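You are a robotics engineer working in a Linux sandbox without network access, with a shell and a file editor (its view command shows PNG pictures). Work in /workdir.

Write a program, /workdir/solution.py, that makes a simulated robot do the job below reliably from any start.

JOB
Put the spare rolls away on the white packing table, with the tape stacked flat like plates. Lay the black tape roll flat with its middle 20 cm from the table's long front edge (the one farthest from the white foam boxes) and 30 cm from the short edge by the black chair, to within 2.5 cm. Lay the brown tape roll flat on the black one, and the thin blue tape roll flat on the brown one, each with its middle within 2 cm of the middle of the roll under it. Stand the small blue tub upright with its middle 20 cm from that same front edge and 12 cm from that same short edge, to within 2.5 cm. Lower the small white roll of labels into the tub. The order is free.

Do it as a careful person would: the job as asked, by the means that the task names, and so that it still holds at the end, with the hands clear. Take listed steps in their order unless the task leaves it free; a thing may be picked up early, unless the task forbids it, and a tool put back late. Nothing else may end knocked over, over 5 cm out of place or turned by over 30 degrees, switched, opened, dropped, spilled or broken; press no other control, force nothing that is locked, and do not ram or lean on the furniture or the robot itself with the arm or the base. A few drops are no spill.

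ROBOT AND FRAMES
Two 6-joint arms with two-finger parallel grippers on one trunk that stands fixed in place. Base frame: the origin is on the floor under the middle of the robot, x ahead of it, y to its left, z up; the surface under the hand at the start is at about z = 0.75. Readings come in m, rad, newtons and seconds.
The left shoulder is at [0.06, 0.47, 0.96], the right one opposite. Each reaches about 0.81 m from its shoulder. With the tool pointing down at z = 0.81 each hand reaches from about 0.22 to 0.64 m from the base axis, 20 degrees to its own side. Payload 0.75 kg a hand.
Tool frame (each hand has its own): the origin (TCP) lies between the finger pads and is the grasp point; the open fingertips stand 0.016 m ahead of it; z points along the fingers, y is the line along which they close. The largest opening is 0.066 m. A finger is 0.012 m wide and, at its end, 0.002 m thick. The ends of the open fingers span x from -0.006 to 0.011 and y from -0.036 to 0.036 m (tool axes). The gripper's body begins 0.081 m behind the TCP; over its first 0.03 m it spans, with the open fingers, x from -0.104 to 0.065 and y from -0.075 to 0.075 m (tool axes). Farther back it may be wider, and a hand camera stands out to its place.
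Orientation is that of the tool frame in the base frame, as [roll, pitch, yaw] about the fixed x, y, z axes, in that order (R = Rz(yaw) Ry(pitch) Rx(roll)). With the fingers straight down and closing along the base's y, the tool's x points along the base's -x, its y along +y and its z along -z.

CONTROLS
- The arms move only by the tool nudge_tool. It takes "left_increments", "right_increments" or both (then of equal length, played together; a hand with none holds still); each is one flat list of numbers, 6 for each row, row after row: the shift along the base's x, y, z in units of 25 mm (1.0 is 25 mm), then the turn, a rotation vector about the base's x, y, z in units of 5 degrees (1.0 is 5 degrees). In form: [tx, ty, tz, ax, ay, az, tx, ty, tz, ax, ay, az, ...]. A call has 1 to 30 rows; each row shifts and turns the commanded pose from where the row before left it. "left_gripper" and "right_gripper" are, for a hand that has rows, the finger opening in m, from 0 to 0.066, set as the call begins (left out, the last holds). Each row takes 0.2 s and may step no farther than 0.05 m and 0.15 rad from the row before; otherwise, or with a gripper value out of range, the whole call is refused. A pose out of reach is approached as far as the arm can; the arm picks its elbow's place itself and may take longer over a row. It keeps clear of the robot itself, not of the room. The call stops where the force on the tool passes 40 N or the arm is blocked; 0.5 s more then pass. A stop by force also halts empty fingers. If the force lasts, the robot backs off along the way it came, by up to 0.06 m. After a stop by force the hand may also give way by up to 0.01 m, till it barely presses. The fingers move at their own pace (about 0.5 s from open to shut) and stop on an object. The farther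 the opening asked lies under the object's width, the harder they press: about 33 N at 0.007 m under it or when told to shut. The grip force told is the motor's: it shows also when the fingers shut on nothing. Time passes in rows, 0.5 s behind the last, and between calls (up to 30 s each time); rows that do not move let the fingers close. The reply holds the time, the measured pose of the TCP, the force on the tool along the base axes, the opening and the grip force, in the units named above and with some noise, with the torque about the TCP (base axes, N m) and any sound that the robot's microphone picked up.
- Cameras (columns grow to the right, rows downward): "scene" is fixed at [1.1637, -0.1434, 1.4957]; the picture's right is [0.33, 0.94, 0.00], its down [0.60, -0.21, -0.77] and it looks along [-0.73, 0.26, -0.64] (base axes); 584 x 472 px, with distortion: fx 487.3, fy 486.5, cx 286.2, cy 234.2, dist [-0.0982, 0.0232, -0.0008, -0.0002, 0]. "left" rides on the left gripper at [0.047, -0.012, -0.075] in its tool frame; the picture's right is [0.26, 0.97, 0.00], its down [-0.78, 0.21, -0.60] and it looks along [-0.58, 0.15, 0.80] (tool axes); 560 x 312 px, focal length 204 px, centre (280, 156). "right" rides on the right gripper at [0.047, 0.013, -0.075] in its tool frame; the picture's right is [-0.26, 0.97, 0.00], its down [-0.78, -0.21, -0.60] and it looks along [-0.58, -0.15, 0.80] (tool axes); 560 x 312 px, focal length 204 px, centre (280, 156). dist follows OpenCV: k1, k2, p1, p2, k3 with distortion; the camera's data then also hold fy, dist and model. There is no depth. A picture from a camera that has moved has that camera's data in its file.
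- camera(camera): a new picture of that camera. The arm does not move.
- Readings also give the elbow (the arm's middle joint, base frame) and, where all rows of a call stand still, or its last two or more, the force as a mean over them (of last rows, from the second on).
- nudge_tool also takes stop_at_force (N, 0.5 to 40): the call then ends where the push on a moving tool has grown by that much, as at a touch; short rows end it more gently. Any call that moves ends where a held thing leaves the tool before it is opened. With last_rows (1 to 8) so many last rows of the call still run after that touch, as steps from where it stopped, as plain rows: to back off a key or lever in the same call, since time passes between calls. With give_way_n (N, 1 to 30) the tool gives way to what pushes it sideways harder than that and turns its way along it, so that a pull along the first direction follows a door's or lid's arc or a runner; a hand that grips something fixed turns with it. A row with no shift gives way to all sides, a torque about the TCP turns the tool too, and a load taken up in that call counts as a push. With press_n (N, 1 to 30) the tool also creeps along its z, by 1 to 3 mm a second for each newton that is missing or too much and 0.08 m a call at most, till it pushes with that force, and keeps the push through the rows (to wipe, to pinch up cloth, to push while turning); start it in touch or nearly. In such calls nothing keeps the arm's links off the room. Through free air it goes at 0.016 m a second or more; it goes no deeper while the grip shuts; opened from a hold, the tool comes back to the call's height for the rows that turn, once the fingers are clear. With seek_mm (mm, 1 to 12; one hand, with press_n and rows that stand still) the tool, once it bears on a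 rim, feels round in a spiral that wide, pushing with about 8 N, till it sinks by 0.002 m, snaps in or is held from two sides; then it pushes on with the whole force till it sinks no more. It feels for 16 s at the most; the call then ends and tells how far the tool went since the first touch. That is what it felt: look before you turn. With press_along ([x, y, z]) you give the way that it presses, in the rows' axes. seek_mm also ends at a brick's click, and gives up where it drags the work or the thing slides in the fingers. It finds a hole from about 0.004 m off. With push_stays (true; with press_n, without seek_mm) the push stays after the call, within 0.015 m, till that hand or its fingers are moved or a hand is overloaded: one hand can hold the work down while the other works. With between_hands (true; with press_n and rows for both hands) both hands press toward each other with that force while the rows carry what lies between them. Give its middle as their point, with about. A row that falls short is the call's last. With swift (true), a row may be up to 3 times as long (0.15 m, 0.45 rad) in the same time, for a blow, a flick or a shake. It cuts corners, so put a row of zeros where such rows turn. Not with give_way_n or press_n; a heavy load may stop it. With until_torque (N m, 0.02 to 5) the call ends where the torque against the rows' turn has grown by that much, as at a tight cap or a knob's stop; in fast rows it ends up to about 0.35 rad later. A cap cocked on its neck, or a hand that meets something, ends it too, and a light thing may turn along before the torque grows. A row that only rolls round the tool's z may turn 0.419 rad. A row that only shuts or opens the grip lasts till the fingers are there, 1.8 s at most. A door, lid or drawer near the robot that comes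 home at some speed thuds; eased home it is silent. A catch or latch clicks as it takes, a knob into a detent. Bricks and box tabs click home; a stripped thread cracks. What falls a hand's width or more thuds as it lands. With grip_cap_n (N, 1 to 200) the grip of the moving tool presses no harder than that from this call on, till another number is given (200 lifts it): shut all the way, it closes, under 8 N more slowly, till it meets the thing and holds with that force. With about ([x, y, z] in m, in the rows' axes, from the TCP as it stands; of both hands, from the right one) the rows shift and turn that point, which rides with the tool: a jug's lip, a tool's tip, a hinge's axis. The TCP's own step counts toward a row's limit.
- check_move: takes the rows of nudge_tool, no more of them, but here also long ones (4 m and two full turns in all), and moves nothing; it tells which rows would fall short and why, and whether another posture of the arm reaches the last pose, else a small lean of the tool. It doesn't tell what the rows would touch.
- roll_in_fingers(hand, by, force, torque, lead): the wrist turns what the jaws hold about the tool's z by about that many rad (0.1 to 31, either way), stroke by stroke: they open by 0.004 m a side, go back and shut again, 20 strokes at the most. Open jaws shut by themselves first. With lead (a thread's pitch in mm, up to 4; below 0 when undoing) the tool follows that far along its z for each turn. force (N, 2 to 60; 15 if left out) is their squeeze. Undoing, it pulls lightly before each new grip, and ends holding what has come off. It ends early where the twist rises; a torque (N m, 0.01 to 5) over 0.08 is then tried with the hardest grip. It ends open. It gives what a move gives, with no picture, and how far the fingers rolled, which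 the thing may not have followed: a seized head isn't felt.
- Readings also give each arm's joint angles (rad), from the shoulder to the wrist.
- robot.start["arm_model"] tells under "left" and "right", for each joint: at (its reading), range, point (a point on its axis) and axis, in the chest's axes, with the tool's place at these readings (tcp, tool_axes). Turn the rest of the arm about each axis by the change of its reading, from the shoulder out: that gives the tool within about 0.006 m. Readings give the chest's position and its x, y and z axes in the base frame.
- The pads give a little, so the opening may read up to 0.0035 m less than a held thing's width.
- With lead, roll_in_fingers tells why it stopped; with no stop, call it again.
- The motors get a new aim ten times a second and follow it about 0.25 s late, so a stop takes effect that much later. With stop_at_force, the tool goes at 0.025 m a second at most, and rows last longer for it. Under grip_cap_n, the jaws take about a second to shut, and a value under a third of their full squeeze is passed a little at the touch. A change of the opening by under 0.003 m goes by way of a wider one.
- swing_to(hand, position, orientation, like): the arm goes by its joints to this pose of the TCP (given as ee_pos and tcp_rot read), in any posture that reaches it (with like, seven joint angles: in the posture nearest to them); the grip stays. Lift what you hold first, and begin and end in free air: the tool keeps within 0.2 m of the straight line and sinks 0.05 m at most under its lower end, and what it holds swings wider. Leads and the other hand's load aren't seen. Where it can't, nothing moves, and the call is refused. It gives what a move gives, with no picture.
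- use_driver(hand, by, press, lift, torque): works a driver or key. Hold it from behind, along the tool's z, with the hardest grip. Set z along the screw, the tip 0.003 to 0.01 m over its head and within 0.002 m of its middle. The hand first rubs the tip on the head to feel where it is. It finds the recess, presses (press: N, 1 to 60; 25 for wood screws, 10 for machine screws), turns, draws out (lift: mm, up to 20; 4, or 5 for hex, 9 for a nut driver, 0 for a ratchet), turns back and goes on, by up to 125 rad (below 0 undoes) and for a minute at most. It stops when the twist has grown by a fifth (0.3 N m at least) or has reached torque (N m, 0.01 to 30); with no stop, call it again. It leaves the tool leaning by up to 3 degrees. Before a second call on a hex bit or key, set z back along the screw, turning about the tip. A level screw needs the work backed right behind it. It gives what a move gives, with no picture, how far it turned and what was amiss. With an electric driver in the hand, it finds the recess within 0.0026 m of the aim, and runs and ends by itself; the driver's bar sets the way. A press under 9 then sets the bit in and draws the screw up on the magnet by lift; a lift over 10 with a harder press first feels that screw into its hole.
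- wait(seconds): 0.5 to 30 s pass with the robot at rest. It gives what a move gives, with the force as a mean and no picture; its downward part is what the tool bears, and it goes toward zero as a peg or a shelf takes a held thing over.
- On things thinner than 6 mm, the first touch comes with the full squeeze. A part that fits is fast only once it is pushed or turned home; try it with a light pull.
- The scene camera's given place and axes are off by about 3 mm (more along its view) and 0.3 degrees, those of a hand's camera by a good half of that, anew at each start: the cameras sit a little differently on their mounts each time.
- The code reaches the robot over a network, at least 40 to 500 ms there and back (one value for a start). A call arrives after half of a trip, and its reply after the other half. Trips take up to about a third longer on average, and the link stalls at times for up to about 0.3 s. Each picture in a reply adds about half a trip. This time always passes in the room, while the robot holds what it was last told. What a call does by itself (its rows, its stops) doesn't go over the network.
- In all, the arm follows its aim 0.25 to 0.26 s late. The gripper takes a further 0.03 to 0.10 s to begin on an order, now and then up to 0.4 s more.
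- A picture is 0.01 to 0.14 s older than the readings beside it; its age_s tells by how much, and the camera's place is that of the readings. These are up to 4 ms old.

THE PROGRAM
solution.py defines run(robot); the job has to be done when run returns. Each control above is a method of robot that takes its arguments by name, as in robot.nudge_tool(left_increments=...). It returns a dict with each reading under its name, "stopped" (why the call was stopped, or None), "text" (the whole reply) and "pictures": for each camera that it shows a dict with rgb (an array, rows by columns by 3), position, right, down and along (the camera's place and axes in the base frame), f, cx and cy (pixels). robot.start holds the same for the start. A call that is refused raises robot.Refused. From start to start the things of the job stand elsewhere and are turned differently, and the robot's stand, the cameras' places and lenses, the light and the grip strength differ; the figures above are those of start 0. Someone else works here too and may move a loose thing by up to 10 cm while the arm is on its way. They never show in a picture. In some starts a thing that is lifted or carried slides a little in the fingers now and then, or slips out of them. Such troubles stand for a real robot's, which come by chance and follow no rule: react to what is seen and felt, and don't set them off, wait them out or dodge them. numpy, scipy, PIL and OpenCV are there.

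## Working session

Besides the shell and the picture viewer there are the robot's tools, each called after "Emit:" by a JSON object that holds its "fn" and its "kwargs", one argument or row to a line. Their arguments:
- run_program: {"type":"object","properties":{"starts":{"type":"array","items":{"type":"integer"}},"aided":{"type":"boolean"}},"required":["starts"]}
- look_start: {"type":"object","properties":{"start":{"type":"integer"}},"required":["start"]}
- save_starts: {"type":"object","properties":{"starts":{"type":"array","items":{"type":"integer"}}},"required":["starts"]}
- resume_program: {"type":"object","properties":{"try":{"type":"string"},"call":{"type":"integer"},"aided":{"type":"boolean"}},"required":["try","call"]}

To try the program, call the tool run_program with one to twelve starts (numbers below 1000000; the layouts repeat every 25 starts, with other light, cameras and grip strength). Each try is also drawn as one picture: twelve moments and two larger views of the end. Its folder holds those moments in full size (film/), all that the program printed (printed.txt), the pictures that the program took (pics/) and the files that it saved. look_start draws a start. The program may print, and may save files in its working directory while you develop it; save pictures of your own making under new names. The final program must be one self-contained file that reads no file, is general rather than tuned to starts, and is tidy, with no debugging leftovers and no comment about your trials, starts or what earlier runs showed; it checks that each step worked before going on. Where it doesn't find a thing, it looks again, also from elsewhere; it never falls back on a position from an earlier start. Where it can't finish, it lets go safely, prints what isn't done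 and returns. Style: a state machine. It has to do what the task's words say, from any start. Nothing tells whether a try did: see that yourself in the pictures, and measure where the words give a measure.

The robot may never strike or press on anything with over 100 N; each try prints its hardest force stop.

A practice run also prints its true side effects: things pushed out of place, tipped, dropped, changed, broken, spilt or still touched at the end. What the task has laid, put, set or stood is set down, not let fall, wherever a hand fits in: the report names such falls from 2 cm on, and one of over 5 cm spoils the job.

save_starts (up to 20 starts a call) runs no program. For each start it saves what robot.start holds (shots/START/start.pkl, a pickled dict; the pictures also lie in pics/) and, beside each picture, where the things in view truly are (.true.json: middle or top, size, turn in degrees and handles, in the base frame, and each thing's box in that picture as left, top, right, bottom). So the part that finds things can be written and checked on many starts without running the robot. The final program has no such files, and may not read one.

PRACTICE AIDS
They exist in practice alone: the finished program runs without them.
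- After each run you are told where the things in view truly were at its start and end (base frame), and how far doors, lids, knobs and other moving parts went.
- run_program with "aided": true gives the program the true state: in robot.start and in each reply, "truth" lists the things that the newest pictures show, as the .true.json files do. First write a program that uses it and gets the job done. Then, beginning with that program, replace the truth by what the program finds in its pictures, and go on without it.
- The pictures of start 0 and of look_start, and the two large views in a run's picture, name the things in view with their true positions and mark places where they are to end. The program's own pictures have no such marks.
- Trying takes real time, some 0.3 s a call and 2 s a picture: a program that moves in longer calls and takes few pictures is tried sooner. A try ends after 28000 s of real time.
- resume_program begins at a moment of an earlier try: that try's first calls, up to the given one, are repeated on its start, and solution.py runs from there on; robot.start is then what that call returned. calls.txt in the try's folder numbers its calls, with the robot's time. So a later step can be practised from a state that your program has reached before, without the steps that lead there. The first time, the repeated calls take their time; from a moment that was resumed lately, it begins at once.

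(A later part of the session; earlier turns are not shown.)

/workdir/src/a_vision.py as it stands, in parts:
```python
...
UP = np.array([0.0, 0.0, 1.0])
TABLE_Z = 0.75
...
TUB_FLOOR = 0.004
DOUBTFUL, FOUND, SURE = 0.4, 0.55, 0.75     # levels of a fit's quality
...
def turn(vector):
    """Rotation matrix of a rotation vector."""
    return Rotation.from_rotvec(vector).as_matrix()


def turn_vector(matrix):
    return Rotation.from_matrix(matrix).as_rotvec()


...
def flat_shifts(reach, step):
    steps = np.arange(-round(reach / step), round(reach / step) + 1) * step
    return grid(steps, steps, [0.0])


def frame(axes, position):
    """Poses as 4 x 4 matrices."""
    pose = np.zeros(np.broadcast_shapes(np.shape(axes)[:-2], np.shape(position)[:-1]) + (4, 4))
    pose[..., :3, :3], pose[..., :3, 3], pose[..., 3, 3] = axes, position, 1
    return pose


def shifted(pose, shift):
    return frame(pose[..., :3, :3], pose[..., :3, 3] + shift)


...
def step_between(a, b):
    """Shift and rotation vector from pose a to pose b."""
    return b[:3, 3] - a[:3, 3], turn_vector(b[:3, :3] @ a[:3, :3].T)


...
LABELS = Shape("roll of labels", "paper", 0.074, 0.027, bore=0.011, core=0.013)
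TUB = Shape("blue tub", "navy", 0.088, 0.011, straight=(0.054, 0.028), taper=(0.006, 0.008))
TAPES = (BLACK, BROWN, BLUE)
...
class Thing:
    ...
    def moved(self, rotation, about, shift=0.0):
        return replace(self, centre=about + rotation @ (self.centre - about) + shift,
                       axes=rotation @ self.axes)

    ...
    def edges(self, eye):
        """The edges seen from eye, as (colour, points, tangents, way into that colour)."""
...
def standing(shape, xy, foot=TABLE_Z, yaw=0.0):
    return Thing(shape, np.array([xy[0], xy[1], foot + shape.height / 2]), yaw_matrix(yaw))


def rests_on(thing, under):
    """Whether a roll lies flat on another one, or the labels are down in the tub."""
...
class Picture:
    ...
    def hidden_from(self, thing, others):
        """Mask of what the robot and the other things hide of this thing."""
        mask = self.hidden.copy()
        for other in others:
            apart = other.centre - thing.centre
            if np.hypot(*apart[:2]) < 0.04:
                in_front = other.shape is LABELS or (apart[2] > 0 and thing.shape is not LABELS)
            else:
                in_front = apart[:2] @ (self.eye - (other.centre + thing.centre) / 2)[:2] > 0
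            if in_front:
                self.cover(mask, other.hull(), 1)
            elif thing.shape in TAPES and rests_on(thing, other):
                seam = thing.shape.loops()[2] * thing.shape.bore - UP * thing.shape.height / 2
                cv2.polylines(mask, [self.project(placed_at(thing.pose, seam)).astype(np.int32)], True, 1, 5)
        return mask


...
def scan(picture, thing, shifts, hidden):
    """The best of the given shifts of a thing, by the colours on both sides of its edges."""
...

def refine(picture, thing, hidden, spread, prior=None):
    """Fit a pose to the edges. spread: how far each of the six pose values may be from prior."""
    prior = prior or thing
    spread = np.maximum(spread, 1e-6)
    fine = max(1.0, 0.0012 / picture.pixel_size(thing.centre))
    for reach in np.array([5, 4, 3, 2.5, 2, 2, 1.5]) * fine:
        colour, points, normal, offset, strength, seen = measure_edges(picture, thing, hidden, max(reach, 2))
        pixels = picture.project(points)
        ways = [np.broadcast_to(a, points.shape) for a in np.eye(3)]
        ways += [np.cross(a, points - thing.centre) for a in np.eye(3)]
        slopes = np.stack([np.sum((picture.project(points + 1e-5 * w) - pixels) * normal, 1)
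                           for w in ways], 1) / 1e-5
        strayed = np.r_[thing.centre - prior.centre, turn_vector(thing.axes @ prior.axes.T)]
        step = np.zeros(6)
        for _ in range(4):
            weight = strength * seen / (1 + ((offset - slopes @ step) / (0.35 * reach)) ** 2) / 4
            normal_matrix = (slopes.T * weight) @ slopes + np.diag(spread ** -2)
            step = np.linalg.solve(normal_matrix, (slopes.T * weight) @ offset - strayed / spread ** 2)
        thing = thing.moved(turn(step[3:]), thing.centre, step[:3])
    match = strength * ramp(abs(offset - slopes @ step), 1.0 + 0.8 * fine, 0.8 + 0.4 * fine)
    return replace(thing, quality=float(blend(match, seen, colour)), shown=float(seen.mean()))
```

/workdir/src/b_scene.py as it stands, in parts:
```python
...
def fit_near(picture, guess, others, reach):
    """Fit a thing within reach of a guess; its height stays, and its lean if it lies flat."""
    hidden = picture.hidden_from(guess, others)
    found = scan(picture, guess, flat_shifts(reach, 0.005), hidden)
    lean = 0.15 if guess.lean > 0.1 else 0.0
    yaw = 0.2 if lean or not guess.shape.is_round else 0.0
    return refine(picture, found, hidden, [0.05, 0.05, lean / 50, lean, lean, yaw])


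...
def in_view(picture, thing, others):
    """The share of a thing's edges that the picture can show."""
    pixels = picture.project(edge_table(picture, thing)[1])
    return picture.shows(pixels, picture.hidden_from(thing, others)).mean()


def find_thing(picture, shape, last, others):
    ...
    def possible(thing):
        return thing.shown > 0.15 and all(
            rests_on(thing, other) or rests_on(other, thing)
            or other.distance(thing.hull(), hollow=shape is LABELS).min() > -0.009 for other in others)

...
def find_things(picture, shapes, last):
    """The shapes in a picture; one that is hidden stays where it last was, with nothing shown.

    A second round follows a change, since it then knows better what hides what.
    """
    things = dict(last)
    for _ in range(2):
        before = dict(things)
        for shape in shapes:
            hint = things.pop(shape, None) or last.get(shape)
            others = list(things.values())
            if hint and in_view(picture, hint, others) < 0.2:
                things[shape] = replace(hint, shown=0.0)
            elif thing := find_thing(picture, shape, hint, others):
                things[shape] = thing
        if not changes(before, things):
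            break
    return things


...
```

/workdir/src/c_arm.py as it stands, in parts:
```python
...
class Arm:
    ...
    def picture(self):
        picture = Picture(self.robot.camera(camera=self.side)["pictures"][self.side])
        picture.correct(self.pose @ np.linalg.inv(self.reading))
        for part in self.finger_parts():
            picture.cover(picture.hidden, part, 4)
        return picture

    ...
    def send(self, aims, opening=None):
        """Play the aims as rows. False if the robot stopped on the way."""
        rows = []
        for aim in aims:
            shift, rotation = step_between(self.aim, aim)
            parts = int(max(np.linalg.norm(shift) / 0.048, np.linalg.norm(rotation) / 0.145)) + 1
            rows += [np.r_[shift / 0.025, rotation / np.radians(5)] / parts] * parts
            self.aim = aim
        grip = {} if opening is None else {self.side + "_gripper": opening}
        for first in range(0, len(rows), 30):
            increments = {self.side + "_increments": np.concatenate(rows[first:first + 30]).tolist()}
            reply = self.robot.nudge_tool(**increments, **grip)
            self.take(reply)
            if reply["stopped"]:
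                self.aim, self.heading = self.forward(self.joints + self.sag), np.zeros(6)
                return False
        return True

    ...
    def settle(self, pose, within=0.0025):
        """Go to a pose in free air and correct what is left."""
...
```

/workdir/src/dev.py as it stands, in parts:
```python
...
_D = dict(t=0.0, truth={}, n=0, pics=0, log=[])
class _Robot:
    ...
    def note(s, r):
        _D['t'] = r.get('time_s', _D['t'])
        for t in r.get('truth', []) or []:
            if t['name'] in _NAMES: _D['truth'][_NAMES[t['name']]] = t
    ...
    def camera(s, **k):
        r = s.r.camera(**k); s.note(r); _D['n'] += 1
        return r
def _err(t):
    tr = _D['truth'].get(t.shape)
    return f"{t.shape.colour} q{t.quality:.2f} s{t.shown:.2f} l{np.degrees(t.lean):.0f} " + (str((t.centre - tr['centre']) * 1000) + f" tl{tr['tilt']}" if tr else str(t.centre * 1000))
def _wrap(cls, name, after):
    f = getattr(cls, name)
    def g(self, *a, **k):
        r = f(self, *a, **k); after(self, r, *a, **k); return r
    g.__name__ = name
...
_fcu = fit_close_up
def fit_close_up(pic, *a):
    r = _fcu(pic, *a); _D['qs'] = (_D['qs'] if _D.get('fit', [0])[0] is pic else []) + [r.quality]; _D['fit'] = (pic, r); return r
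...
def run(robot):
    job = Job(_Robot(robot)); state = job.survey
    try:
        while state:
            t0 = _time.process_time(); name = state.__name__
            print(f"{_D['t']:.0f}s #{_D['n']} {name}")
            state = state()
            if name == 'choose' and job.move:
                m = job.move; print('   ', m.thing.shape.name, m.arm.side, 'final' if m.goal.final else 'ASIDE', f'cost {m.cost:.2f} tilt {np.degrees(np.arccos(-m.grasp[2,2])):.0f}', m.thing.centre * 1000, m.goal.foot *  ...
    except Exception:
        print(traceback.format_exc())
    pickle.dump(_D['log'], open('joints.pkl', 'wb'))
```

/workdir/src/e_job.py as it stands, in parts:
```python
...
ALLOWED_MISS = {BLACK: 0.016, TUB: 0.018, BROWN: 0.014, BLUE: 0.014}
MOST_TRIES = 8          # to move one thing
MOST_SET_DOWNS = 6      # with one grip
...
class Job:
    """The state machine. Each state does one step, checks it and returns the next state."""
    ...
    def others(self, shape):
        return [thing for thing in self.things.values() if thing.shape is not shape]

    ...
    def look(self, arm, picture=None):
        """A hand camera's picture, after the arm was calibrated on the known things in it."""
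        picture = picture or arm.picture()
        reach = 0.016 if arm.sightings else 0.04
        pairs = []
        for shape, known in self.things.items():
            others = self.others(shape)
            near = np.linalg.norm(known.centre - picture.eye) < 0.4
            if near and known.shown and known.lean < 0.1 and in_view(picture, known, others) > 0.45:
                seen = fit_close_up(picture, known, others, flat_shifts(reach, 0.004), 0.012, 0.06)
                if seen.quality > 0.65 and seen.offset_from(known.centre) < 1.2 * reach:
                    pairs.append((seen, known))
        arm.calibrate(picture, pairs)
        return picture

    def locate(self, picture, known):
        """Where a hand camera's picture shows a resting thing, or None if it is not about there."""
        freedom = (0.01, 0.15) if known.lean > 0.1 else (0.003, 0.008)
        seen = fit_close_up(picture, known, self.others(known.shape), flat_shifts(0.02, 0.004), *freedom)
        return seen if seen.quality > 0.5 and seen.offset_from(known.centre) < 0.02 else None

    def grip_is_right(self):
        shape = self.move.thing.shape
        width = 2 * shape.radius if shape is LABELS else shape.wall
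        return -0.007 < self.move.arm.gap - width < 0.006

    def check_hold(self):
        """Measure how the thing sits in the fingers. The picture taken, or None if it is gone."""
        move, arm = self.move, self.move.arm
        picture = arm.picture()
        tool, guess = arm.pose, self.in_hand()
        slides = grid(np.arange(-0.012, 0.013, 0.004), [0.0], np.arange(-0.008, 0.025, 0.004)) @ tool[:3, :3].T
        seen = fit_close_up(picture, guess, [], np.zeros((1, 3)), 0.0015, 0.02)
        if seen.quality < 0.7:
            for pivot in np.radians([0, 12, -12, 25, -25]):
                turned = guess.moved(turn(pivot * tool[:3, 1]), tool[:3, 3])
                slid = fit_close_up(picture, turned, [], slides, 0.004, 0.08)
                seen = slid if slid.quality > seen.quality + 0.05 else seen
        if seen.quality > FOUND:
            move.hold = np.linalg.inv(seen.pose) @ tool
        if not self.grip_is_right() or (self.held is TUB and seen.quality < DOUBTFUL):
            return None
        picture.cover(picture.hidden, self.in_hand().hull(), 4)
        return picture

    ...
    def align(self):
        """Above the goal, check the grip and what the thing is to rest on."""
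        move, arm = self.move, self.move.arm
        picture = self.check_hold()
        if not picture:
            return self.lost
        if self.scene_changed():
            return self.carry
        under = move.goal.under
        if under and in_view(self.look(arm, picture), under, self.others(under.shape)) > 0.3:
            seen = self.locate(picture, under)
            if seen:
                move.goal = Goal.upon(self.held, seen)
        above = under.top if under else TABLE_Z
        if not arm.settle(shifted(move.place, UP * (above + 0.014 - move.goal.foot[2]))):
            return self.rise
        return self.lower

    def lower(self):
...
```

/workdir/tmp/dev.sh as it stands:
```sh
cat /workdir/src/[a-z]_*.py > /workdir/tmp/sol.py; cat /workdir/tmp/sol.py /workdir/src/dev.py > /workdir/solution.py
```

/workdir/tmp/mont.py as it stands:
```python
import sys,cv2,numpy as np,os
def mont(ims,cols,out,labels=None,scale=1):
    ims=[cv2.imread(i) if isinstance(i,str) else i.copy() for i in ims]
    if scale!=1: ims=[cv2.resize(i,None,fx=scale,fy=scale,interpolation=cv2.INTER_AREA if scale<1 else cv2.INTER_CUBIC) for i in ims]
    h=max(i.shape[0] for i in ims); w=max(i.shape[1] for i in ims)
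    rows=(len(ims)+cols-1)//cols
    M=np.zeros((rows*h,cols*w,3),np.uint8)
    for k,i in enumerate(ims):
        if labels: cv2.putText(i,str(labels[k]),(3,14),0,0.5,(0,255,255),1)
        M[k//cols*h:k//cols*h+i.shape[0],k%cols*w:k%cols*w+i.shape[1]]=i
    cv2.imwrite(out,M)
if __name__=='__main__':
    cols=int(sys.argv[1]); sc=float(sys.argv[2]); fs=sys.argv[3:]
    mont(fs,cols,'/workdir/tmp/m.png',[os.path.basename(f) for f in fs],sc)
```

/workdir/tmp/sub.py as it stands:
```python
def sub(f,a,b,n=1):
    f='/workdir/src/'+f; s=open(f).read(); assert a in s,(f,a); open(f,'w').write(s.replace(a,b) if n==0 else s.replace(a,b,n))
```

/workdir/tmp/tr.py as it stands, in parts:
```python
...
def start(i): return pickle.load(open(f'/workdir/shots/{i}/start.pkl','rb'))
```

```bash
cd /workdir && grep -E "locate|hold|find" runs/007_start3/printed.txt | grep -n navy | cut -c1-200 | sed -n 6,16p; grep -E "(locate|hold).*navy" runs/007_start9/printed.txt runs/007_start24/printed.txt | cut -c1-180; python tmp/mont.py 3 0.8 runs/007_start3/d073_loc.jpg runs/007_start3/d075_loc.jpg runs/007_start3/d078_loc.jpg runs/007_start3/d082_loc.jpg runs/007_start3/d085_hold.jpg runs/007_start3/d087_hold.jpg
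```

```text
17:     find#50 paper q0.96 s1.00 l0 [ 0.7 -7.7 -0. ] tl0 | blue q0.61 s0.87 l0 [ 0.  -8.4  0.5] tl0 | navy q0.60 s1.00 l0 [ 0.9 -6.1 -0. ] tl0 []
18:     find#61 black q0.84 s0.00 l0 [ 0.  -7.1 -0. ] tl0 | brown q0.75 s0.82 l0 [ 0.8 -6.8 -0. ] tl0 | blue q0.74 s0.87 l0 [ 0.  -8.4  0.5] tl0 | navy q0.60 s1.00 l0 [ 0.7 -6.2 -0. ] tl0 | paper q0.9
19:     find#62 black q0.84 s0.00 l0 [ 0.  -7.1 -0. ] tl0 | brown q0.74 s0.84 l0 [ 0.8 -6.8 -0. ] tl0 | blue q0.71 s0.86 l0 [ 0.  -8.3  0.5] tl0 | navy q0.58 s1.00 l0 [ 0.7 -6.1 -0. ] tl0 | paper q0.9
21:     find#72 blue q0.76 s0.79 l0 [-0.1 -8.4  0.5] tl0 | navy q0.53 s0.81 l0 [  0.7 -10.4  -0. ] tl0 []
22:     locate#73 navy q0.60 s0.45 l0 [ 1.7 -0.4  0.2] tl0 [1.  5.7 0.2]
23:     locate#75 navy q0.79 s0.41 l0 [-5.6 -0.5 -1.1] tl0 [-6.2  5.6 -1.1]
24:     locate#78 navy q0.73 s0.39 l0 [-7.8  0.1 -0.6] tl0 [-8.5  6.2 -0.6]
25:     locate#82 navy q0.75 s0.31 l0 [-11.    1.2   2.4] tl0 [-11.7   7.3   2.4]
26:     hold#85 True [0.7, 0.67, 0.69, 0.67, 0.39, 0.56] navy q0.70 s0.26 l1 [-11.8   1.2   3.2] tl0 [12.1 63.6 29.3] [-19.5   4.2] gap 2.5
27:     hold#87 True [0.7, 0.76, 0.68, 0.8, 0.5, 0.51] navy q0.80 s0.21 l1 [-3.9 -5.2 -5.3] tl5 [ 3.5 60.8 34.7] [-19.    4.3] gap 2.5
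29:     find#99 black q0.82 s0.25 l0 [-0.3 -6.6 -0. ] tl0 | brown q0.79 s0.84 l0 [ 0.8 -6.8 -0. ] tl0 | blue q0.72 s1.00 l0 [ 0.1 -8.3  0.5] tl0 | navy q0.77 s1.00 l0 [ 0.9 -9.  -0. ] tl0 | paper q0.9
runs/007_start9/printed.txt:     locate#81 navy q0.90 s0.66 l0 [ 2.6  3.3 -1.1] tl0 [ 2.2 -6.8 -1.1]
runs/007_start9/printed.txt:     locate#83 navy q0.90 s0.40 l0 [ 1.2  3.4 -0.4] tl0 [ 0.8 -6.7 -0.4]
runs/007_start9/printed.txt:     locate#87 navy q0.85 s0.33 l0 [ 2.2  3.5 -0.5] tl0 [ 1.8 -6.6 -0.5]
runs/007_start9/printed.txt:     hold#90 True [0.52, 0.9, 0.85, 0.82, 0.63, 0.23] navy q0.90 s0.24 l2 [ 1.9  3.8 -0.1] tl1 [ 19.1 -60.9  57. ] [-19.2  -5.3] gap 2.3
runs/007_start9/printed.txt:     hold#92 False [0.02, 0.02, 0.03, 0.02, 0.07, 0.03] navy q0.07 s0.34 l0 [-81.4 -37.4  30.2] tl0 [ 19.1 -60.9  57. ] [-19.2  -5.3] gap 0.0
runs/007_start9/printed.txt:     locate#103 navy q0.95 s0.72 l0 [ 2.8  3.1 -0.7] tl0 [ 1.6  2.9 -0.7]
runs/007_start9/printed.txt:     locate#105 navy q0.85 s0.40 l0 [ 1.1  2.9 -0.2] tl0 [-0.1  2.7 -0.2]
runs/007_start9/printed.txt:     locate#108 navy q0.84 s0.31 l0 [ 2.5  3.5 -0.8] tl0 [ 1.2  3.2 -0.8]
runs/007_start9/printed.txt:     hold#111 True [0.85] navy q0.85 s0.24 l1 [2.7 4.  0.1] tl1 [ 12.  -60.9  33.1] [-19.7  -4.6] gap 2.2
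runs/007_start9/printed.txt:     hold#113 True [0.84] navy q0.84 s0.24 l1 [3.8 1.3 0.4] tl1 [ 11.4 -61.2  32.9] [-19.8  -4.9] gap 2.7
runs/007_start9/printed.txt:     locate#142 navy q0.90 s0.40 l0 [ 1.8  3.2 -0.5] tl0 [-1.9 -1.  -0.5]
runs/007_start24/printed.txt:     locate#66 navy q0.84 s0.79 l0 [-0.2 -7.5 -2. ] tl0 [ 1.2  2.2 -2. ]
runs/007_start24/printed.txt:     locate#68 navy q0.85 s0.41 l0 [-1.3 -4.7 -1.1] tl0 [ 0.   4.9 -1.1]
runs/007_start24/printed.txt:     locate#72 navy q0.94 s0.44 l0 [-2.6 -3.   2.4] tl0 [-1.2  6.7  2.4]
runs/007_start24/printed.txt:     hold#75 True [0.92] navy q0.93 s0.36 l1 [-2.7 -3.7  1.3] tl1 [ 2.8 59.4 34.5] [-0.6  3.9] gap 2.4
runs/007_start24/printed.txt:     hold#77 True [0.92] navy q0.93 s0.36 l0 [-1.3 -4.4  0.8] tl2 [ 2.8 59.2 34.3] [-0.6  4.1] gap 2.4
runs/007_start24/printed.txt:     locate#132 navy q0.93 s0.50 l0 [ -2.7 -10.8  -0.4] tl0 [-1.5 -1.3 -0.4]
```

View /workdir/tmp/m.png

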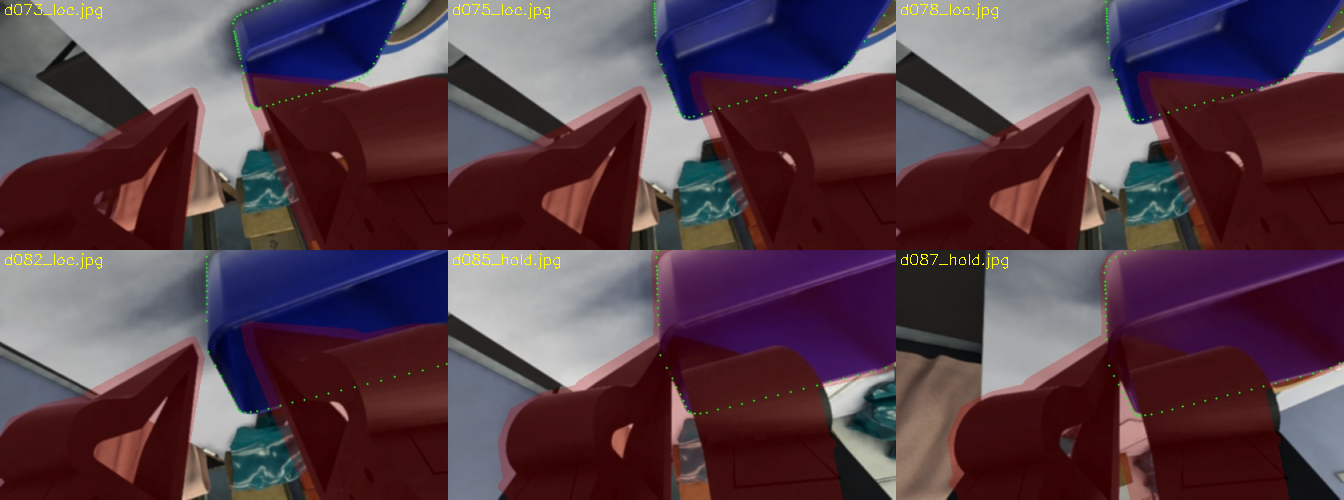

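```bash
cd /workdir && cat > tmp/e1.py <<'E'
from sub import sub
sub('a_vision.py','''def refine(picture, thing, hidden, spread, prior=None):
    """Fit a pose to the edges. spread: how far each of the six pose values may be from prior."""
    prior = prior or thing
    spread = np.maximum(spread, 1e-6)
''','''def refine(picture, thing, hidden, prior, spread, pivot=None):
    """Fit a pose to the edges.

    spread tells how far it may be from prior: along and about the axes of pivot,
    which by default are the base's axes at the thing's middle.
    """
    pivot = frame(np.eye(3), prior.centre) if pivot is None else pivot
    axes, spread = pivot[:3, :3], np.maximum(spread, 1e-6)
''')
sub('a_vision.py','''        ways = [np.broadcast_to(a, points.shape) for a in np.eye(3)]
        ways += [np.cross(a, points - thing.centre) for a in np.eye(3)]
''','''        moved = thing.pose @ np.linalg.inv(prior.pose) @ pivot
        ways = [*axes.T, *(np.cross(axis, points - moved[:3, 3]) for axis in axes.T)]
''')
sub('a_vision.py','''        strayed = np.r_[thing.centre - prior.centre, turn_vector(thing.axes @ prior.axes.T)]
''','''        strayed = (np.array(step_between(pivot, moved)) @ axes).ravel()
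''')
sub('a_vision.py','''thing.moved(turn(step[3:]), thing.centre, step[:3])''','''thing.moved(turn(axes @ step[3:]), moved[:3, 3], axes @ step[:3])''')
sub('a_vision.py','''            if np.hypot(*apart[:2]) < 0.04:
                in_front''','''            stacked = np.hypot(*apart[:2]) < 0.04
            if stacked:
                in_front''')
sub('a_vision.py','''            elif thing.shape in TAPES and rests_on(thing, other):''','''            elif stacked and thing.shape in TAPES:      # its core looks like the one below''')
sub('b_scene.py','''    return refine(picture, found, hidden, [0.05, 0.05, lean / 50, lean, lean, yaw])''','''    return refine(picture, found, hidden, found, [0.05, 0.05, lean / 50, lean, lean, yaw])''')
s=open('/workdir/src/b_scene.py').read()
i=s.index('def fit_close_up')
s=s[:i]+'''def fit_close_up(picture, guess, others, shifts, spread, pivot=None):
    """Fit a thing to a hand camera's picture; what the picture leaves open stays as guessed."""
    hidden = picture.hidden_from(guess, others)
    thing = scan(picture, guess, shifts, hidden)
    for _ in range(2):
        thing = refine(picture, thing, hidden, guess, spread, pivot)
    return thing
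'''
open('/workdir/src/b_scene.py','w').write(s)
sub('b_scene.py','''    for other in others:
        if other.lean > 0.15 or shape is TUB or other.shape is LABELS:
            continue
        if (other.shape is TUB) != (shape is LABELS):
            continue
        foot = other.foot + TUB_FLOOR if other.shape is TUB else other.top
        raised = fit_near(picture, standing(shape, other.centre, foot), others, 0.045)
        if rests_on(raised, other):
            found.append(raised)
''','''    if last and last.foot > TABLE_Z + 0.015:
        found.append(fit_near(picture, last, [], 0.11))
    for other in others:
        if shape is LABELS and other.shape is TUB:
            feet = [other.foot + TUB_FLOOR]
        elif shape in TAPES and other.shape in TAPES:
            feet = [other.top, other.foot - shape.height]
        else:
            continue
        fits = [fit_near(picture, standing(shape, other.centre, foot), others, 0.045)
                for foot in feet if foot > TABLE_Z - 0.005]
        found += [fit for fit in fits if rests_on(fit, other) or rests_on(other, fit)]
''')
sub('b_scene.py','''        return thing.shown > 0.15 and all(''','''        return thing.shown > 0.1 and all(''')
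sub('b_scene.py','''            if hint and in_view(picture, hint, others) < 0.2:''','''            covered = hint and any(rests_on(other, hint) for other in others)
            if hint and in_view(picture, hint, others) < (0.12 if covered else 0.2):''')
sub('e_job.py','''flat_shifts(reach, 0.004), 0.012, 0.06)''','''flat_shifts(reach, 0.004), UNCALIBRATED)''')
sub('e_job.py','''        freedom = (0.01, 0.15) if known.lean > 0.1 else (0.003, 0.008)
        seen = fit_close_up(picture, known, self.others(known.shape), flat_shifts(0.02, 0.004), *freedom)
''','''        spread = LEANING if known.lean > 0.1 else RESTING
        seen = fit_close_up(picture, known, self.others(known.shape), flat_shifts(0.02, 0.004), spread)
''')
sub('e_job.py','''        return -0.007 < self.move.arm.gap - width < 0.006''','''        return max(width - 0.007, 0.0007) < self.move.arm.gap < width + 0.006''')
sub('e_job.py','''        seen = fit_close_up(picture, guess, [], np.zeros((1, 3)), 0.0015, 0.02)
        if seen.quality < 0.7:
            for pivot in np.radians([0, 12, -12, 25, -25]):
                turned = guess.moved(turn(pivot * tool[:3, 1]), tool[:3, 3])
                slid = fit_close_up(picture, turned, [], slides, 0.004, 0.08)
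                seen = slid if slid.quality > seen.quality + 0.05 else seen
        if seen.quality > FOUND:
            move.hold = np.linalg.inv(seen.pose) @ tool
        if not self.grip_is_right() or (self.held is TUB and seen.quality < DOUBTFUL):
            return None
''','''        below = [other for other in self.others(self.held) if other.top < guess.centre[2]]
        seen = fit_close_up(picture, guess, below, np.zeros((1, 3)), HELD, tool)
        if seen.quality < SURE:
            turned = [guess.moved(turn(angle * tool[:3, 1]), tool[:3, 3]) for angle in np.radians([0, 12, -12])]
            slid = max((fit_close_up(picture, thing, below, slides, SLID, tool) for thing in turned),
                       key=lambda thing: thing.quality)
            seen = slid if slid.quality > seen.quality + 0.15 else seen
        if seen.quality > DOUBTFUL:
            move.hold = np.linalg.inv(seen.pose) @ tool
        if not self.grip_is_right():
            return None
''')
sub('e_job.py','''MOST_TRIES = 8 ''','''# How far a thing may be from where it is expected in a hand camera's picture: shifts, then turns.
UNCALIBRATED = np.array([0.024, 0.024, 0.012, 0.06, 0.06, 0.06])
RESTING = np.array([0.003, 0.003, 0.0015, 0.005, 0.005, 0.02])
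LEANING = np.array([0.02, 0.02, 0.01, 0.15, 0.15, 0.15])
HELD = np.array([0.002, 0.001, 0.0015, 0.02, 0.02, 0.02])       # in the tool's axes
SLID = np.array([0.004, 0.001, 0.01, 0.03, 0.08, 0.03])         # in the tool's axes
MOST_TRIES = 8 ''')
sub('e_job.py','''        if not arm.settle(shifted(move.place, UP * (above + 0.014 - move.goal.foot[2]))):
            return self.rise
        return self.lower
''','''        settled = arm.settle(shifted(move.place, UP * (above + 0.014 - move.goal.foot[2])))
        if not self.grip_is_right():
            return self.lost
        return self.lower if settled else self.rise
''')
sub('c_arm.py','''        rows = []
        for aim in aims:''','''        rows, before = [], self.aim
        for aim in aims:''') if False else None
E
cd tmp && python e1.py && cd .. && python - <<'E'
s=open('/workdir/src/dev.py').read()
s=s.replace('''        r = s.r.camera(**k); s.note(r); _D['n'] += 1
''','''        r = s.r.camera(**k); s.note(r); _D['n'] += 1
        j = _D['job']; T = lambda t: (t.shape.name, t.centre, t.axes, t.quality, t.shown)
        shot = dict(r['pictures'][k['camera']]); shot['rgb'] = cv2.imencode('.png', np.asarray(shot['rgb'], np.uint8))[1]
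        m = j.move
        _D['shots'].append(dict(n=_D['n'], t=_D['t'], cam=k['camera'], shot=shot, state=_D['state'], truth={a.name: b for a, b in _D['truth'].items()}, now=[t['name'] for t in r.get('truth', []) or []],
            things=[T(t) for t in j.things.values()], held=j.held and j.held.name, table=j.table and (j.table.corner, j.table.yaw),
            arms={a.side: (a.errors.copy(), a.joints.copy(), a.reading.copy(), a.gap, len(a.sightings)) for a in j.arms},
            move=m and (m.arm.side, T(m.thing), m.hold.copy(), m.goal.foot.copy(), m.yaw)))
''')
s=s.replace("log=[])","log=[], shots=[])")
s=s.replace("job = Job(_Robot(robot)); state = job.survey","job = _D['job'] = Job(_Robot(robot)); state = job.survey")
s=s.replace("name = state.__name__","name = _D['state'] = state.__name__")
s=s.replace("    pickle.dump(_D['log'], open('joints.pkl', 'wb'))","    pickle.dump(_D['log'], open('joints.pkl', 'wb'))\n    pickle.dump(dict(shots=_D['shots'], start={k: v for k, v in robot.start.items() if k != 'pictures'}), open('shots.pkl', 'wb'))")
open('/workdir/src/dev.py','w').write(s)
E
sh tmp/dev.sh && cd tmp && time python t11.py 2>&1 | tail -8 | cut -c1-220
```

```text
17 0.88 0.87 0.93 0.61 0.96 | black l 0.1 t0 | brown r 0.3 t10 | navy r 1.4 t20 | paper r 0.3 t10 | blue l 0.4 t20 4.7
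18 0.86 0.86 0.82 0.75 0.87 | black l 0.1 t0 | brown l 0.5 t20 | navy r 0.2 t11 | paper r 0.2 t10 | blue l 1.5 t30 3.3
19 0.93 0.88 0.87 0.92 0.91 | black l 0.1 t0 | brown r 0.0 t0 | navy r 1.0 t20 | paper r 0.1 t0 | blue l 0.4 t20 4.5
20 0.88 0.93 0.86 0.75 0.89 | black l 0.1 t0 | brown r 0.0 t0 | navy r 2.5 t30 | paper r 0.2 t0 | blue l 0.2 t10 3.2
21 0.87 0.85 0.83 0.73 0.90 | black l 0.1 t10 | brown l 0.0 t0 | navy l 1.5 t30 | paper r 1.4 t20 | blue l 0.1 t0 3.8
22 0.86 0.78 0.89 0.81 0.91 | black l 0.0 t0 | brown r 0.3 t10 | navy r 0.1 t4 | paper r 0.2 t10 | blue l 0.1 t10 2.7
23 0.94 0.94 0.88 0.69 0.77 | black l 0.1 t0 | brown l 0.1 t10 | navy r 0.8 t20 | paper r 0.7 t20 | blue l 1.1 t30 5.9
24 0.89 0.85 0.83 0.77 0.96 | black l 0.1 t0 | brown l 0.0 t0 | navy r 0.1 t4 | paper r 6.2 t20 | blue l 0.1 t10 3.2
real	1m30.625s
user	1m30.015s
sys	0m0.536s
```

Emit:
{"fn": "run_program", "kwargs": {
  "starts": [100,101,102,104,105,106,107,108],
  "aided": true
}}

```text
start 100: the program ran to its end; ended at 232 s after 158 calls; force stops 0; side effects: none; picture: runs/008_start100/film.png
truly, at the start (base frame, m): duct tape middle [0.32, 0.118, 0.774], turned 5.0 degrees; front packing table strip top [0.365, 0.247, 0.75], turned -90.0 degrees; packing tape roll middle [0.292, -0.143, 0.774], turned 92.0 degrees; masking tape middle [0.589, 0.04, 0.762], turned -173.0 degrees; blue tub middle [0.615, -0.132, 0.794], turned -90.0 degrees; label roll middle [0.311, -0.018, 0.787], turned 172.0 degrees; blue tray top [0.615, -0.132, 0.754], turned -90.0 degrees; marker pen middle [0.368, 0.4, 0.759], turned -90.0 degrees
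truly, at the end (base frame, m): duct tape middle [0.438, -0.059, 0.774], turned -42.0 degrees; front packing table strip top [0.365, 0.247, 0.75], turned -90.0 degrees; packing tape roll middle [0.441, -0.055, 0.822], turned 91.0 degrees; masking tape middle [0.441, -0.056, 0.858], turned 180.0 degrees; blue tub middle [0.449, -0.236, 0.794], turned -163.0 degrees; label roll middle [0.449, -0.232, 0.791], turned 142.0 degrees

start 101: the program ran to its end; ended at 300 s after 193 calls; force stops 0; side effects: none; picture: runs/008_start101/film.png
truly, at the start (base frame, m): duct tape middle [0.27, 0.158, 0.774], turned 96.0 degrees; front packing table strip top [0.315, 0.347, 0.75], turned -90.0 degrees; packing tape roll middle [0.267, -0.124, 0.774], turned -25.0 degrees; masking tape middle [0.573, 0.122, 0.762], turned 28.0 degrees; blue tub middle [0.605, -0.176, 0.794], turned -90.0 degrees; label roll middle [0.266, 0.023, 0.787], turned 113.0 degrees; blue tray top [0.605, -0.176, 0.754], turned -90.0 degrees
truly, at the end (base frame, m): duct tape middle [0.389, 0.038, 0.774], turned 92.0 degrees; front packing table strip top [0.315, 0.347, 0.75], turned -90.0 degrees; packing tape roll middle [0.389, 0.039, 0.822], turned -44.0 degrees; masking tape middle [0.39, 0.038, 0.858], turned 7.0 degrees; blue tub middle [0.387, -0.137, 0.794], turned -50.0 degrees; label roll middle [0.388, -0.133, 0.791], turned 133.0 degrees; blue tray top [0.387, -0.137, 0.754], turned -50.0 degrees; kitchen scale tare button middle [0.155, -1.014, 0.839], slid to -0.0 (shut 0.0, open 0.002); marker pen middle [0.282, 0.5, 0.759], turned -90.0 degrees; crossed-out label middle [-0.009, -1.02, 0.821], turned -90.0 degrees; shipping label middle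 [-0.063, -1.02, 0.821], turned -90.0 degrees; label backing sheet middle [-0.09, -1.02, 0.82], turned -90.0 degrees; shipping label middle [-0.117, -1.02, 0.821], turned -90.0 degrees; left grey cupboard door middle [0.073, -0.927, 0.65], turned to 0.0 degrees (shut 0.0, open 108.0)
truly, parts that move: left grey cupboard door turns from 0 (shut) to 108 (open) degrees: 0 at the start, 0 to 0 on the way, 0 at the end; kitchen scale tare button slides from 0 (shut) to 2 (open) mm: -0 at the start, -0 to -0 on the way, -0 at the end

start 102: the program ran to its end; ended at 201 s after 149 calls; force stops 0; side effects: none; picture: runs/008_start102/film.png
truly, at the start (base frame, m): duct tape middle [0.301, 0.14, 0.774], turned -81.0 degrees; front packing table strip top [0.315, 0.297, 0.75], turned -90.0 degrees; packing tape roll middle [0.27, -0.15, 0.774], turned -90.0 degrees; masking tape middle [0.543, 0.098, 0.762], turned -19.0 degrees; blue tub middle [0.644, -0.188, 0.794], turned -90.0 degrees; label roll middle [0.257, 0.014, 0.787], turned -16.0 degrees; blue tray top [0.644, -0.188, 0.754], turned -90.0 degrees
truly, at the end (base frame, m): duct tape middle [0.389, -0.007, 0.774], turned -76.0 degrees; front packing table strip top [0.315, 0.297, 0.75], turned -90.0 degrees; packing tape roll middle [0.39, -0.008, 0.822], turned -96.0 degrees; masking tape middle [0.393, -0.008, 0.858], turned -27.0 degrees; blue tub middle [0.389, -0.19, 0.794], turned -38.0 degrees; label roll middle [0.39, -0.19, 0.791], turned -6.0 degrees; blue tray top [0.389, -0.19, 0.754], turned -38.0 degrees; marker pen middle [0.3, 0.45, 0.759], turned -90.0 degrees; kitchen scale tare button middle [0.155, -1.064, 0.839], slid to -0.0 (shut 0.0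, open 0.002); crossed-out label middle [-0.009, -1.07, 0.821], turned -90.0 degrees
truly, parts that move: kitchen scale tare button slides from 0 (shut) to 2 (open) mm: -0 at the start, -0 to -0 on the way, -0 at the end

start 104: the program ran to its end; ended at 273 s after 160 calls; force stops 0; side effects: none; picture: runs/008_start104/film.png
truly, at the start (base frame, m): duct tape middle [0.276, 0.186, 0.774], turned -85.0 degrees; front packing table strip top [0.315, 0.347, 0.75], turned -90.0 degrees; packing tape roll middle [0.24, -0.11, 0.774], turned -7.0 degrees; masking tape middle [0.585, 0.131, 0.762], turned -73.0 degrees; blue tub middle [0.556, -0.095, 0.794], turned -90.0 degrees; label roll middle [0.246, 0.055, 0.787], turned 152.0 degrees
truly, at the end (base frame, m): duct tape middle [0.389, 0.039, 0.774], turned -90.0 degrees; front packing table strip top [0.315, 0.347, 0.75], turned -90.0 degrees; packing tape roll middle [0.39, 0.038, 0.822], turned 9.0 degrees; masking tape middle [0.391, 0.037, 0.858], turned -92.0 degrees; blue tub middle [0.387, -0.14, 0.794], turned -51.0 degrees; label roll middle [0.39, -0.137, 0.791], turned -168.0 degrees; marker pen middle [0.286, 0.5, 0.759], turned -90.0 degrees; kitchen scale tare button middle [0.155, -1.014, 0.839], slid to -0.0 (shut 0.0, open 0.002); crossed-out label middle [-0.009, -1.02, 0.821], turned -90.0 degrees; shipping label middle [-0.063, -1.02, 0.821], turned -90.0 degrees; label backing sheet middle [-0.09, -1.02, 0.82], turned -90.0 degrees; shipping label middle [-0.117, -1.02, 0.821], turned -90.0 degrees; left grey cupboard door middle [0.073, -0.927, 0.65], turned to 0.0 degrees (shut 0.0, open 108.0)
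truly, parts that move: left grey cupboard door turns from 0 (shut) to 108 (open) degrees: 0 at the start, 0 to 0 on the way, 0 at the end; kitchen scale tare button slides from 0 (shut) to 2 (open) mm: -0 at the start, -0 to -0 on the way, -0 at the end

start 105: the program ran to its end; ended at 210 s after 151 calls; force stops 0; side effects: none; picture: runs/008_start105/film.png
truly, at the start (base frame, m): duct tape middle [0.317, 0.122, 0.774], turned 90.0 degrees; front packing table strip top [0.315, 0.297, 0.75], turned -90.0 degrees; packing tape roll middle [0.261, -0.172, 0.774], turned 147.0 degrees; masking tape middle [0.581, 0.071, 0.762], turned 147.0 degrees; blue tub middle [0.629, -0.153, 0.794], turned -90.0 degrees; label roll middle [0.258, -0.028, 0.787], turned 81.0 degrees; blue tray top [0.629, -0.153, 0.754], turned -90.0 degrees; marker pen middle [0.323, 0.45, 0.759], turned -90.0 degrees
truly, at the end (base frame, m): duct tape middle [0.389, -0.012, 0.774], turned 100.0 degrees; front packing table strip top [0.315, 0.297, 0.75], turned -90.0 degrees; packing tape roll middle [0.392, -0.01, 0.822], turned 132.0 degrees; masking tape middle [0.395, -0.013, 0.858], turned 115.0 degrees; blue tub middle [0.391, -0.19, 0.794], turned -41.0 degrees; label roll middle [0.391, -0.188, 0.791], turned 81.0 degrees; kitchen scale tare button middle [0.155, -1.064, 0.839], slid to -0.0 (shut 0.0, open 0.002); marker pen middle [0.323, 0.45, 0.759], turned -90.0 degrees; crossed-out label middle [-0.009, -1.07, 0.821], turned -90.0 degrees
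truly, parts that move: kitchen scale tare button slides from 0 (shut) to 2 (open) mm: -0 at the start, -0 to -0 on the way, -0 at the end

start 106: the program ran to its end; ended at 273 s after 148 calls; force stops 0; side effects: none; picture: runs/008_start106/film.png
truly, at the start (base frame, m): duct tape middle [0.311, 0.3, 0.774], turned -90.0 degrees; front packing table strip top [0.315, 0.447, 0.75], turned -90.0 degrees; packing tape roll middle [0.266, 0.001, 0.774], turned 18.0 degrees; masking tape middle [0.584, 0.236, 0.762], turned 169.0 degrees; blue tub middle [0.503, -0.008, 0.794], turned -90.0 degrees; label roll middle [0.273, 0.182, 0.787], turned 9.0 degrees
truly, at the end (base frame, m): duct tape middle [0.385, 0.142, 0.774], turned -114.0 degrees; front packing table strip top [0.315, 0.447, 0.75], turned -90.0 degrees; packing tape roll middle [0.386, 0.137, 0.822], turned 34.0 degrees; masking tape middle [0.386, 0.134, 0.858], turned 159.0 degrees; blue tub middle [0.388, -0.042, 0.794], turned -142.0 degrees; label roll middle [0.39, -0.044, 0.791], turned -12.0 degrees; kitchen scale tare button middle [0.155, -0.914, 0.839], slid to -0.0 (shut 0.0, open 0.002); crossed-out label middle [-0.009, -0.92, 0.821], turned -90.0 degrees; shipping label middle [-0.063, -0.92, 0.821], turned -90.0 degrees; label backing sheet middle [-0.09, -0.92, 0.82], turned -90.0 degrees; shipping label middle [-0.117, -0.92, 0.821], turned -90.0 degrees; marker pen middle [0.321, 0.6, 0.759], turned -90.0 degrees; kitchen scale middle [0.21, -1.0, 0.829], turned 180.0 degrees; shipping label middle [-0.171, -0.92, 0.821], turned -90.0 degrees; left grey cupboard door middle [0.073, -0.827, 0.65], turned to 0.0 degrees (shut 0.0, open 108.0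)
truly, parts that move: left grey cupboard door turns from 0 (shut) to 108 (open) degrees: 0 at the start, 0 to 0 on the way, 0 at the end; kitchen scale tare button slides from 0 (shut) to 2 (open) mm: -0 at the start, -0 to -0 on the way, -0 at the end

start 107: the program ran to its end; ended at 225 s after 144 calls; force stops 0; side effects: none; picture: runs/008_start107/film.png
truly, at the start (base frame, m): duct tape middle [0.287, 0.176, 0.774], turned -93.0 degrees; front packing table strip top [0.315, 0.297, 0.75], turned -90.0 degrees; packing tape roll middle [0.29, -0.155, 0.774], turned 144.0 degrees; masking tape middle [0.552, 0.095, 0.762], turned -65.0 degrees; blue tub middle [0.592, -0.152, 0.794], turned -90.0 degrees; label roll middle [0.281, 0.034, 0.787], turned -178.0 degrees; marker pen middle [0.335, 0.45, 0.759], turned -90.0 degrees
truly, at the end (base frame, m): duct tape middle [0.388, -0.007, 0.774], turned -83.0 degrees; front packing table strip top [0.315, 0.297, 0.75], turned -90.0 degrees; packing tape roll middle [0.388, -0.005, 0.822], turned 149.0 degrees; masking tape middle [0.389, -0.004, 0.858], turned -74.0 degrees; blue tub middle [0.387, -0.188, 0.794], turned -47.0 degrees; label roll middle [0.389, -0.185, 0.791], turned -158.0 degrees; blue tray top [0.387, -0.188, 0.754], turned -47.0 degrees; kitchen scale tare button middle [0.155, -1.064, 0.839], slid to -0.0 (shut 0.0, open 0.002); marker pen middle [0.335, 0.45, 0.759], turned -90.0 degrees; crossed-out label middle [-0.009, -1.07, 0.821], turned -90.0 degrees
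truly, parts that move: kitchen scale tare button slides from 0 (shut) to 2 (open) mm: -0 at the start, -0 to -0 on the way, -0 at the end

start 108: the program ran to its end; ended at 404 s after 246 calls; force stops 0; side effects: none; picture: runs/008_start108/film.png
truly, at the start (base frame, m): duct tape middle [0.249, 0.19, 0.774], turned -179.0 degrees; front packing table strip top [0.315, 0.347, 0.75], turned -90.0 degrees; packing tape roll middle [0.246, -0.105, 0.774], turned -155.0 degrees; masking tape middle [0.573, 0.116, 0.762], turned -76.0 degrees; blue tub middle [0.623, -0.065, 0.794], turned -90.0 degrees; label roll middle [0.241, 0.08, 0.787], turned -2.0 degrees; blue tray top [0.623, -0.065, 0.754], turned -90.0 degrees
truly, at the end (base frame, m): duct tape middle [0.384, 0.04, 0.774], turned -172.0 degrees; front packing table strip top [0.315, 0.347, 0.75], turned -90.0 degrees; packing tape roll middle [0.387, 0.037, 0.822], turned -137.0 degrees; masking tape middle [0.573, 0.116, 0.762], turned -76.0 degrees; blue tub middle [0.386, -0.136, 0.794], turned -100.0 degrees; label roll middle [0.387, -0.133, 0.791], turned -32.0 degrees; blue tray top [0.386, -0.136, 0.754], turned -100.0 degrees; kitchen scale tare button middle [0.155, -1.014, 0.839], slid to -0.0 (shut 0.0, open 0.002); marker pen middle [0.287, 0.5, 0.759], turned -90.0 degrees; crossed-out label middle [-0.009, -1.02, 0.821], turned -90.0 degrees; shipping label middle [-0.063, -1.02, 0.821], turned -90.0 degrees; label backing sheet middle [-0.09, -1.02, 0.82], turned -90.0 degrees; shipping label middle [-0.117, -1.02, 0.821], turned -90.0 degrees; left grey cupboard door middle [0.073, -0.927, 0.65], turned to 0.0 degrees (shut 0.0, open 108.0)
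truly, parts that move: left grey cupboard door turns from 0 (shut) to 108 (open) degrees: 0 at the start, 0 to 0 on the way, 0 at the end; kitchen scale tare button slides from 0 (shut) to 2 (open) mm: -0 at the start, -0 to -0 on the way, -0 at the end
Not done: the blue tape roll is not in its place.
```

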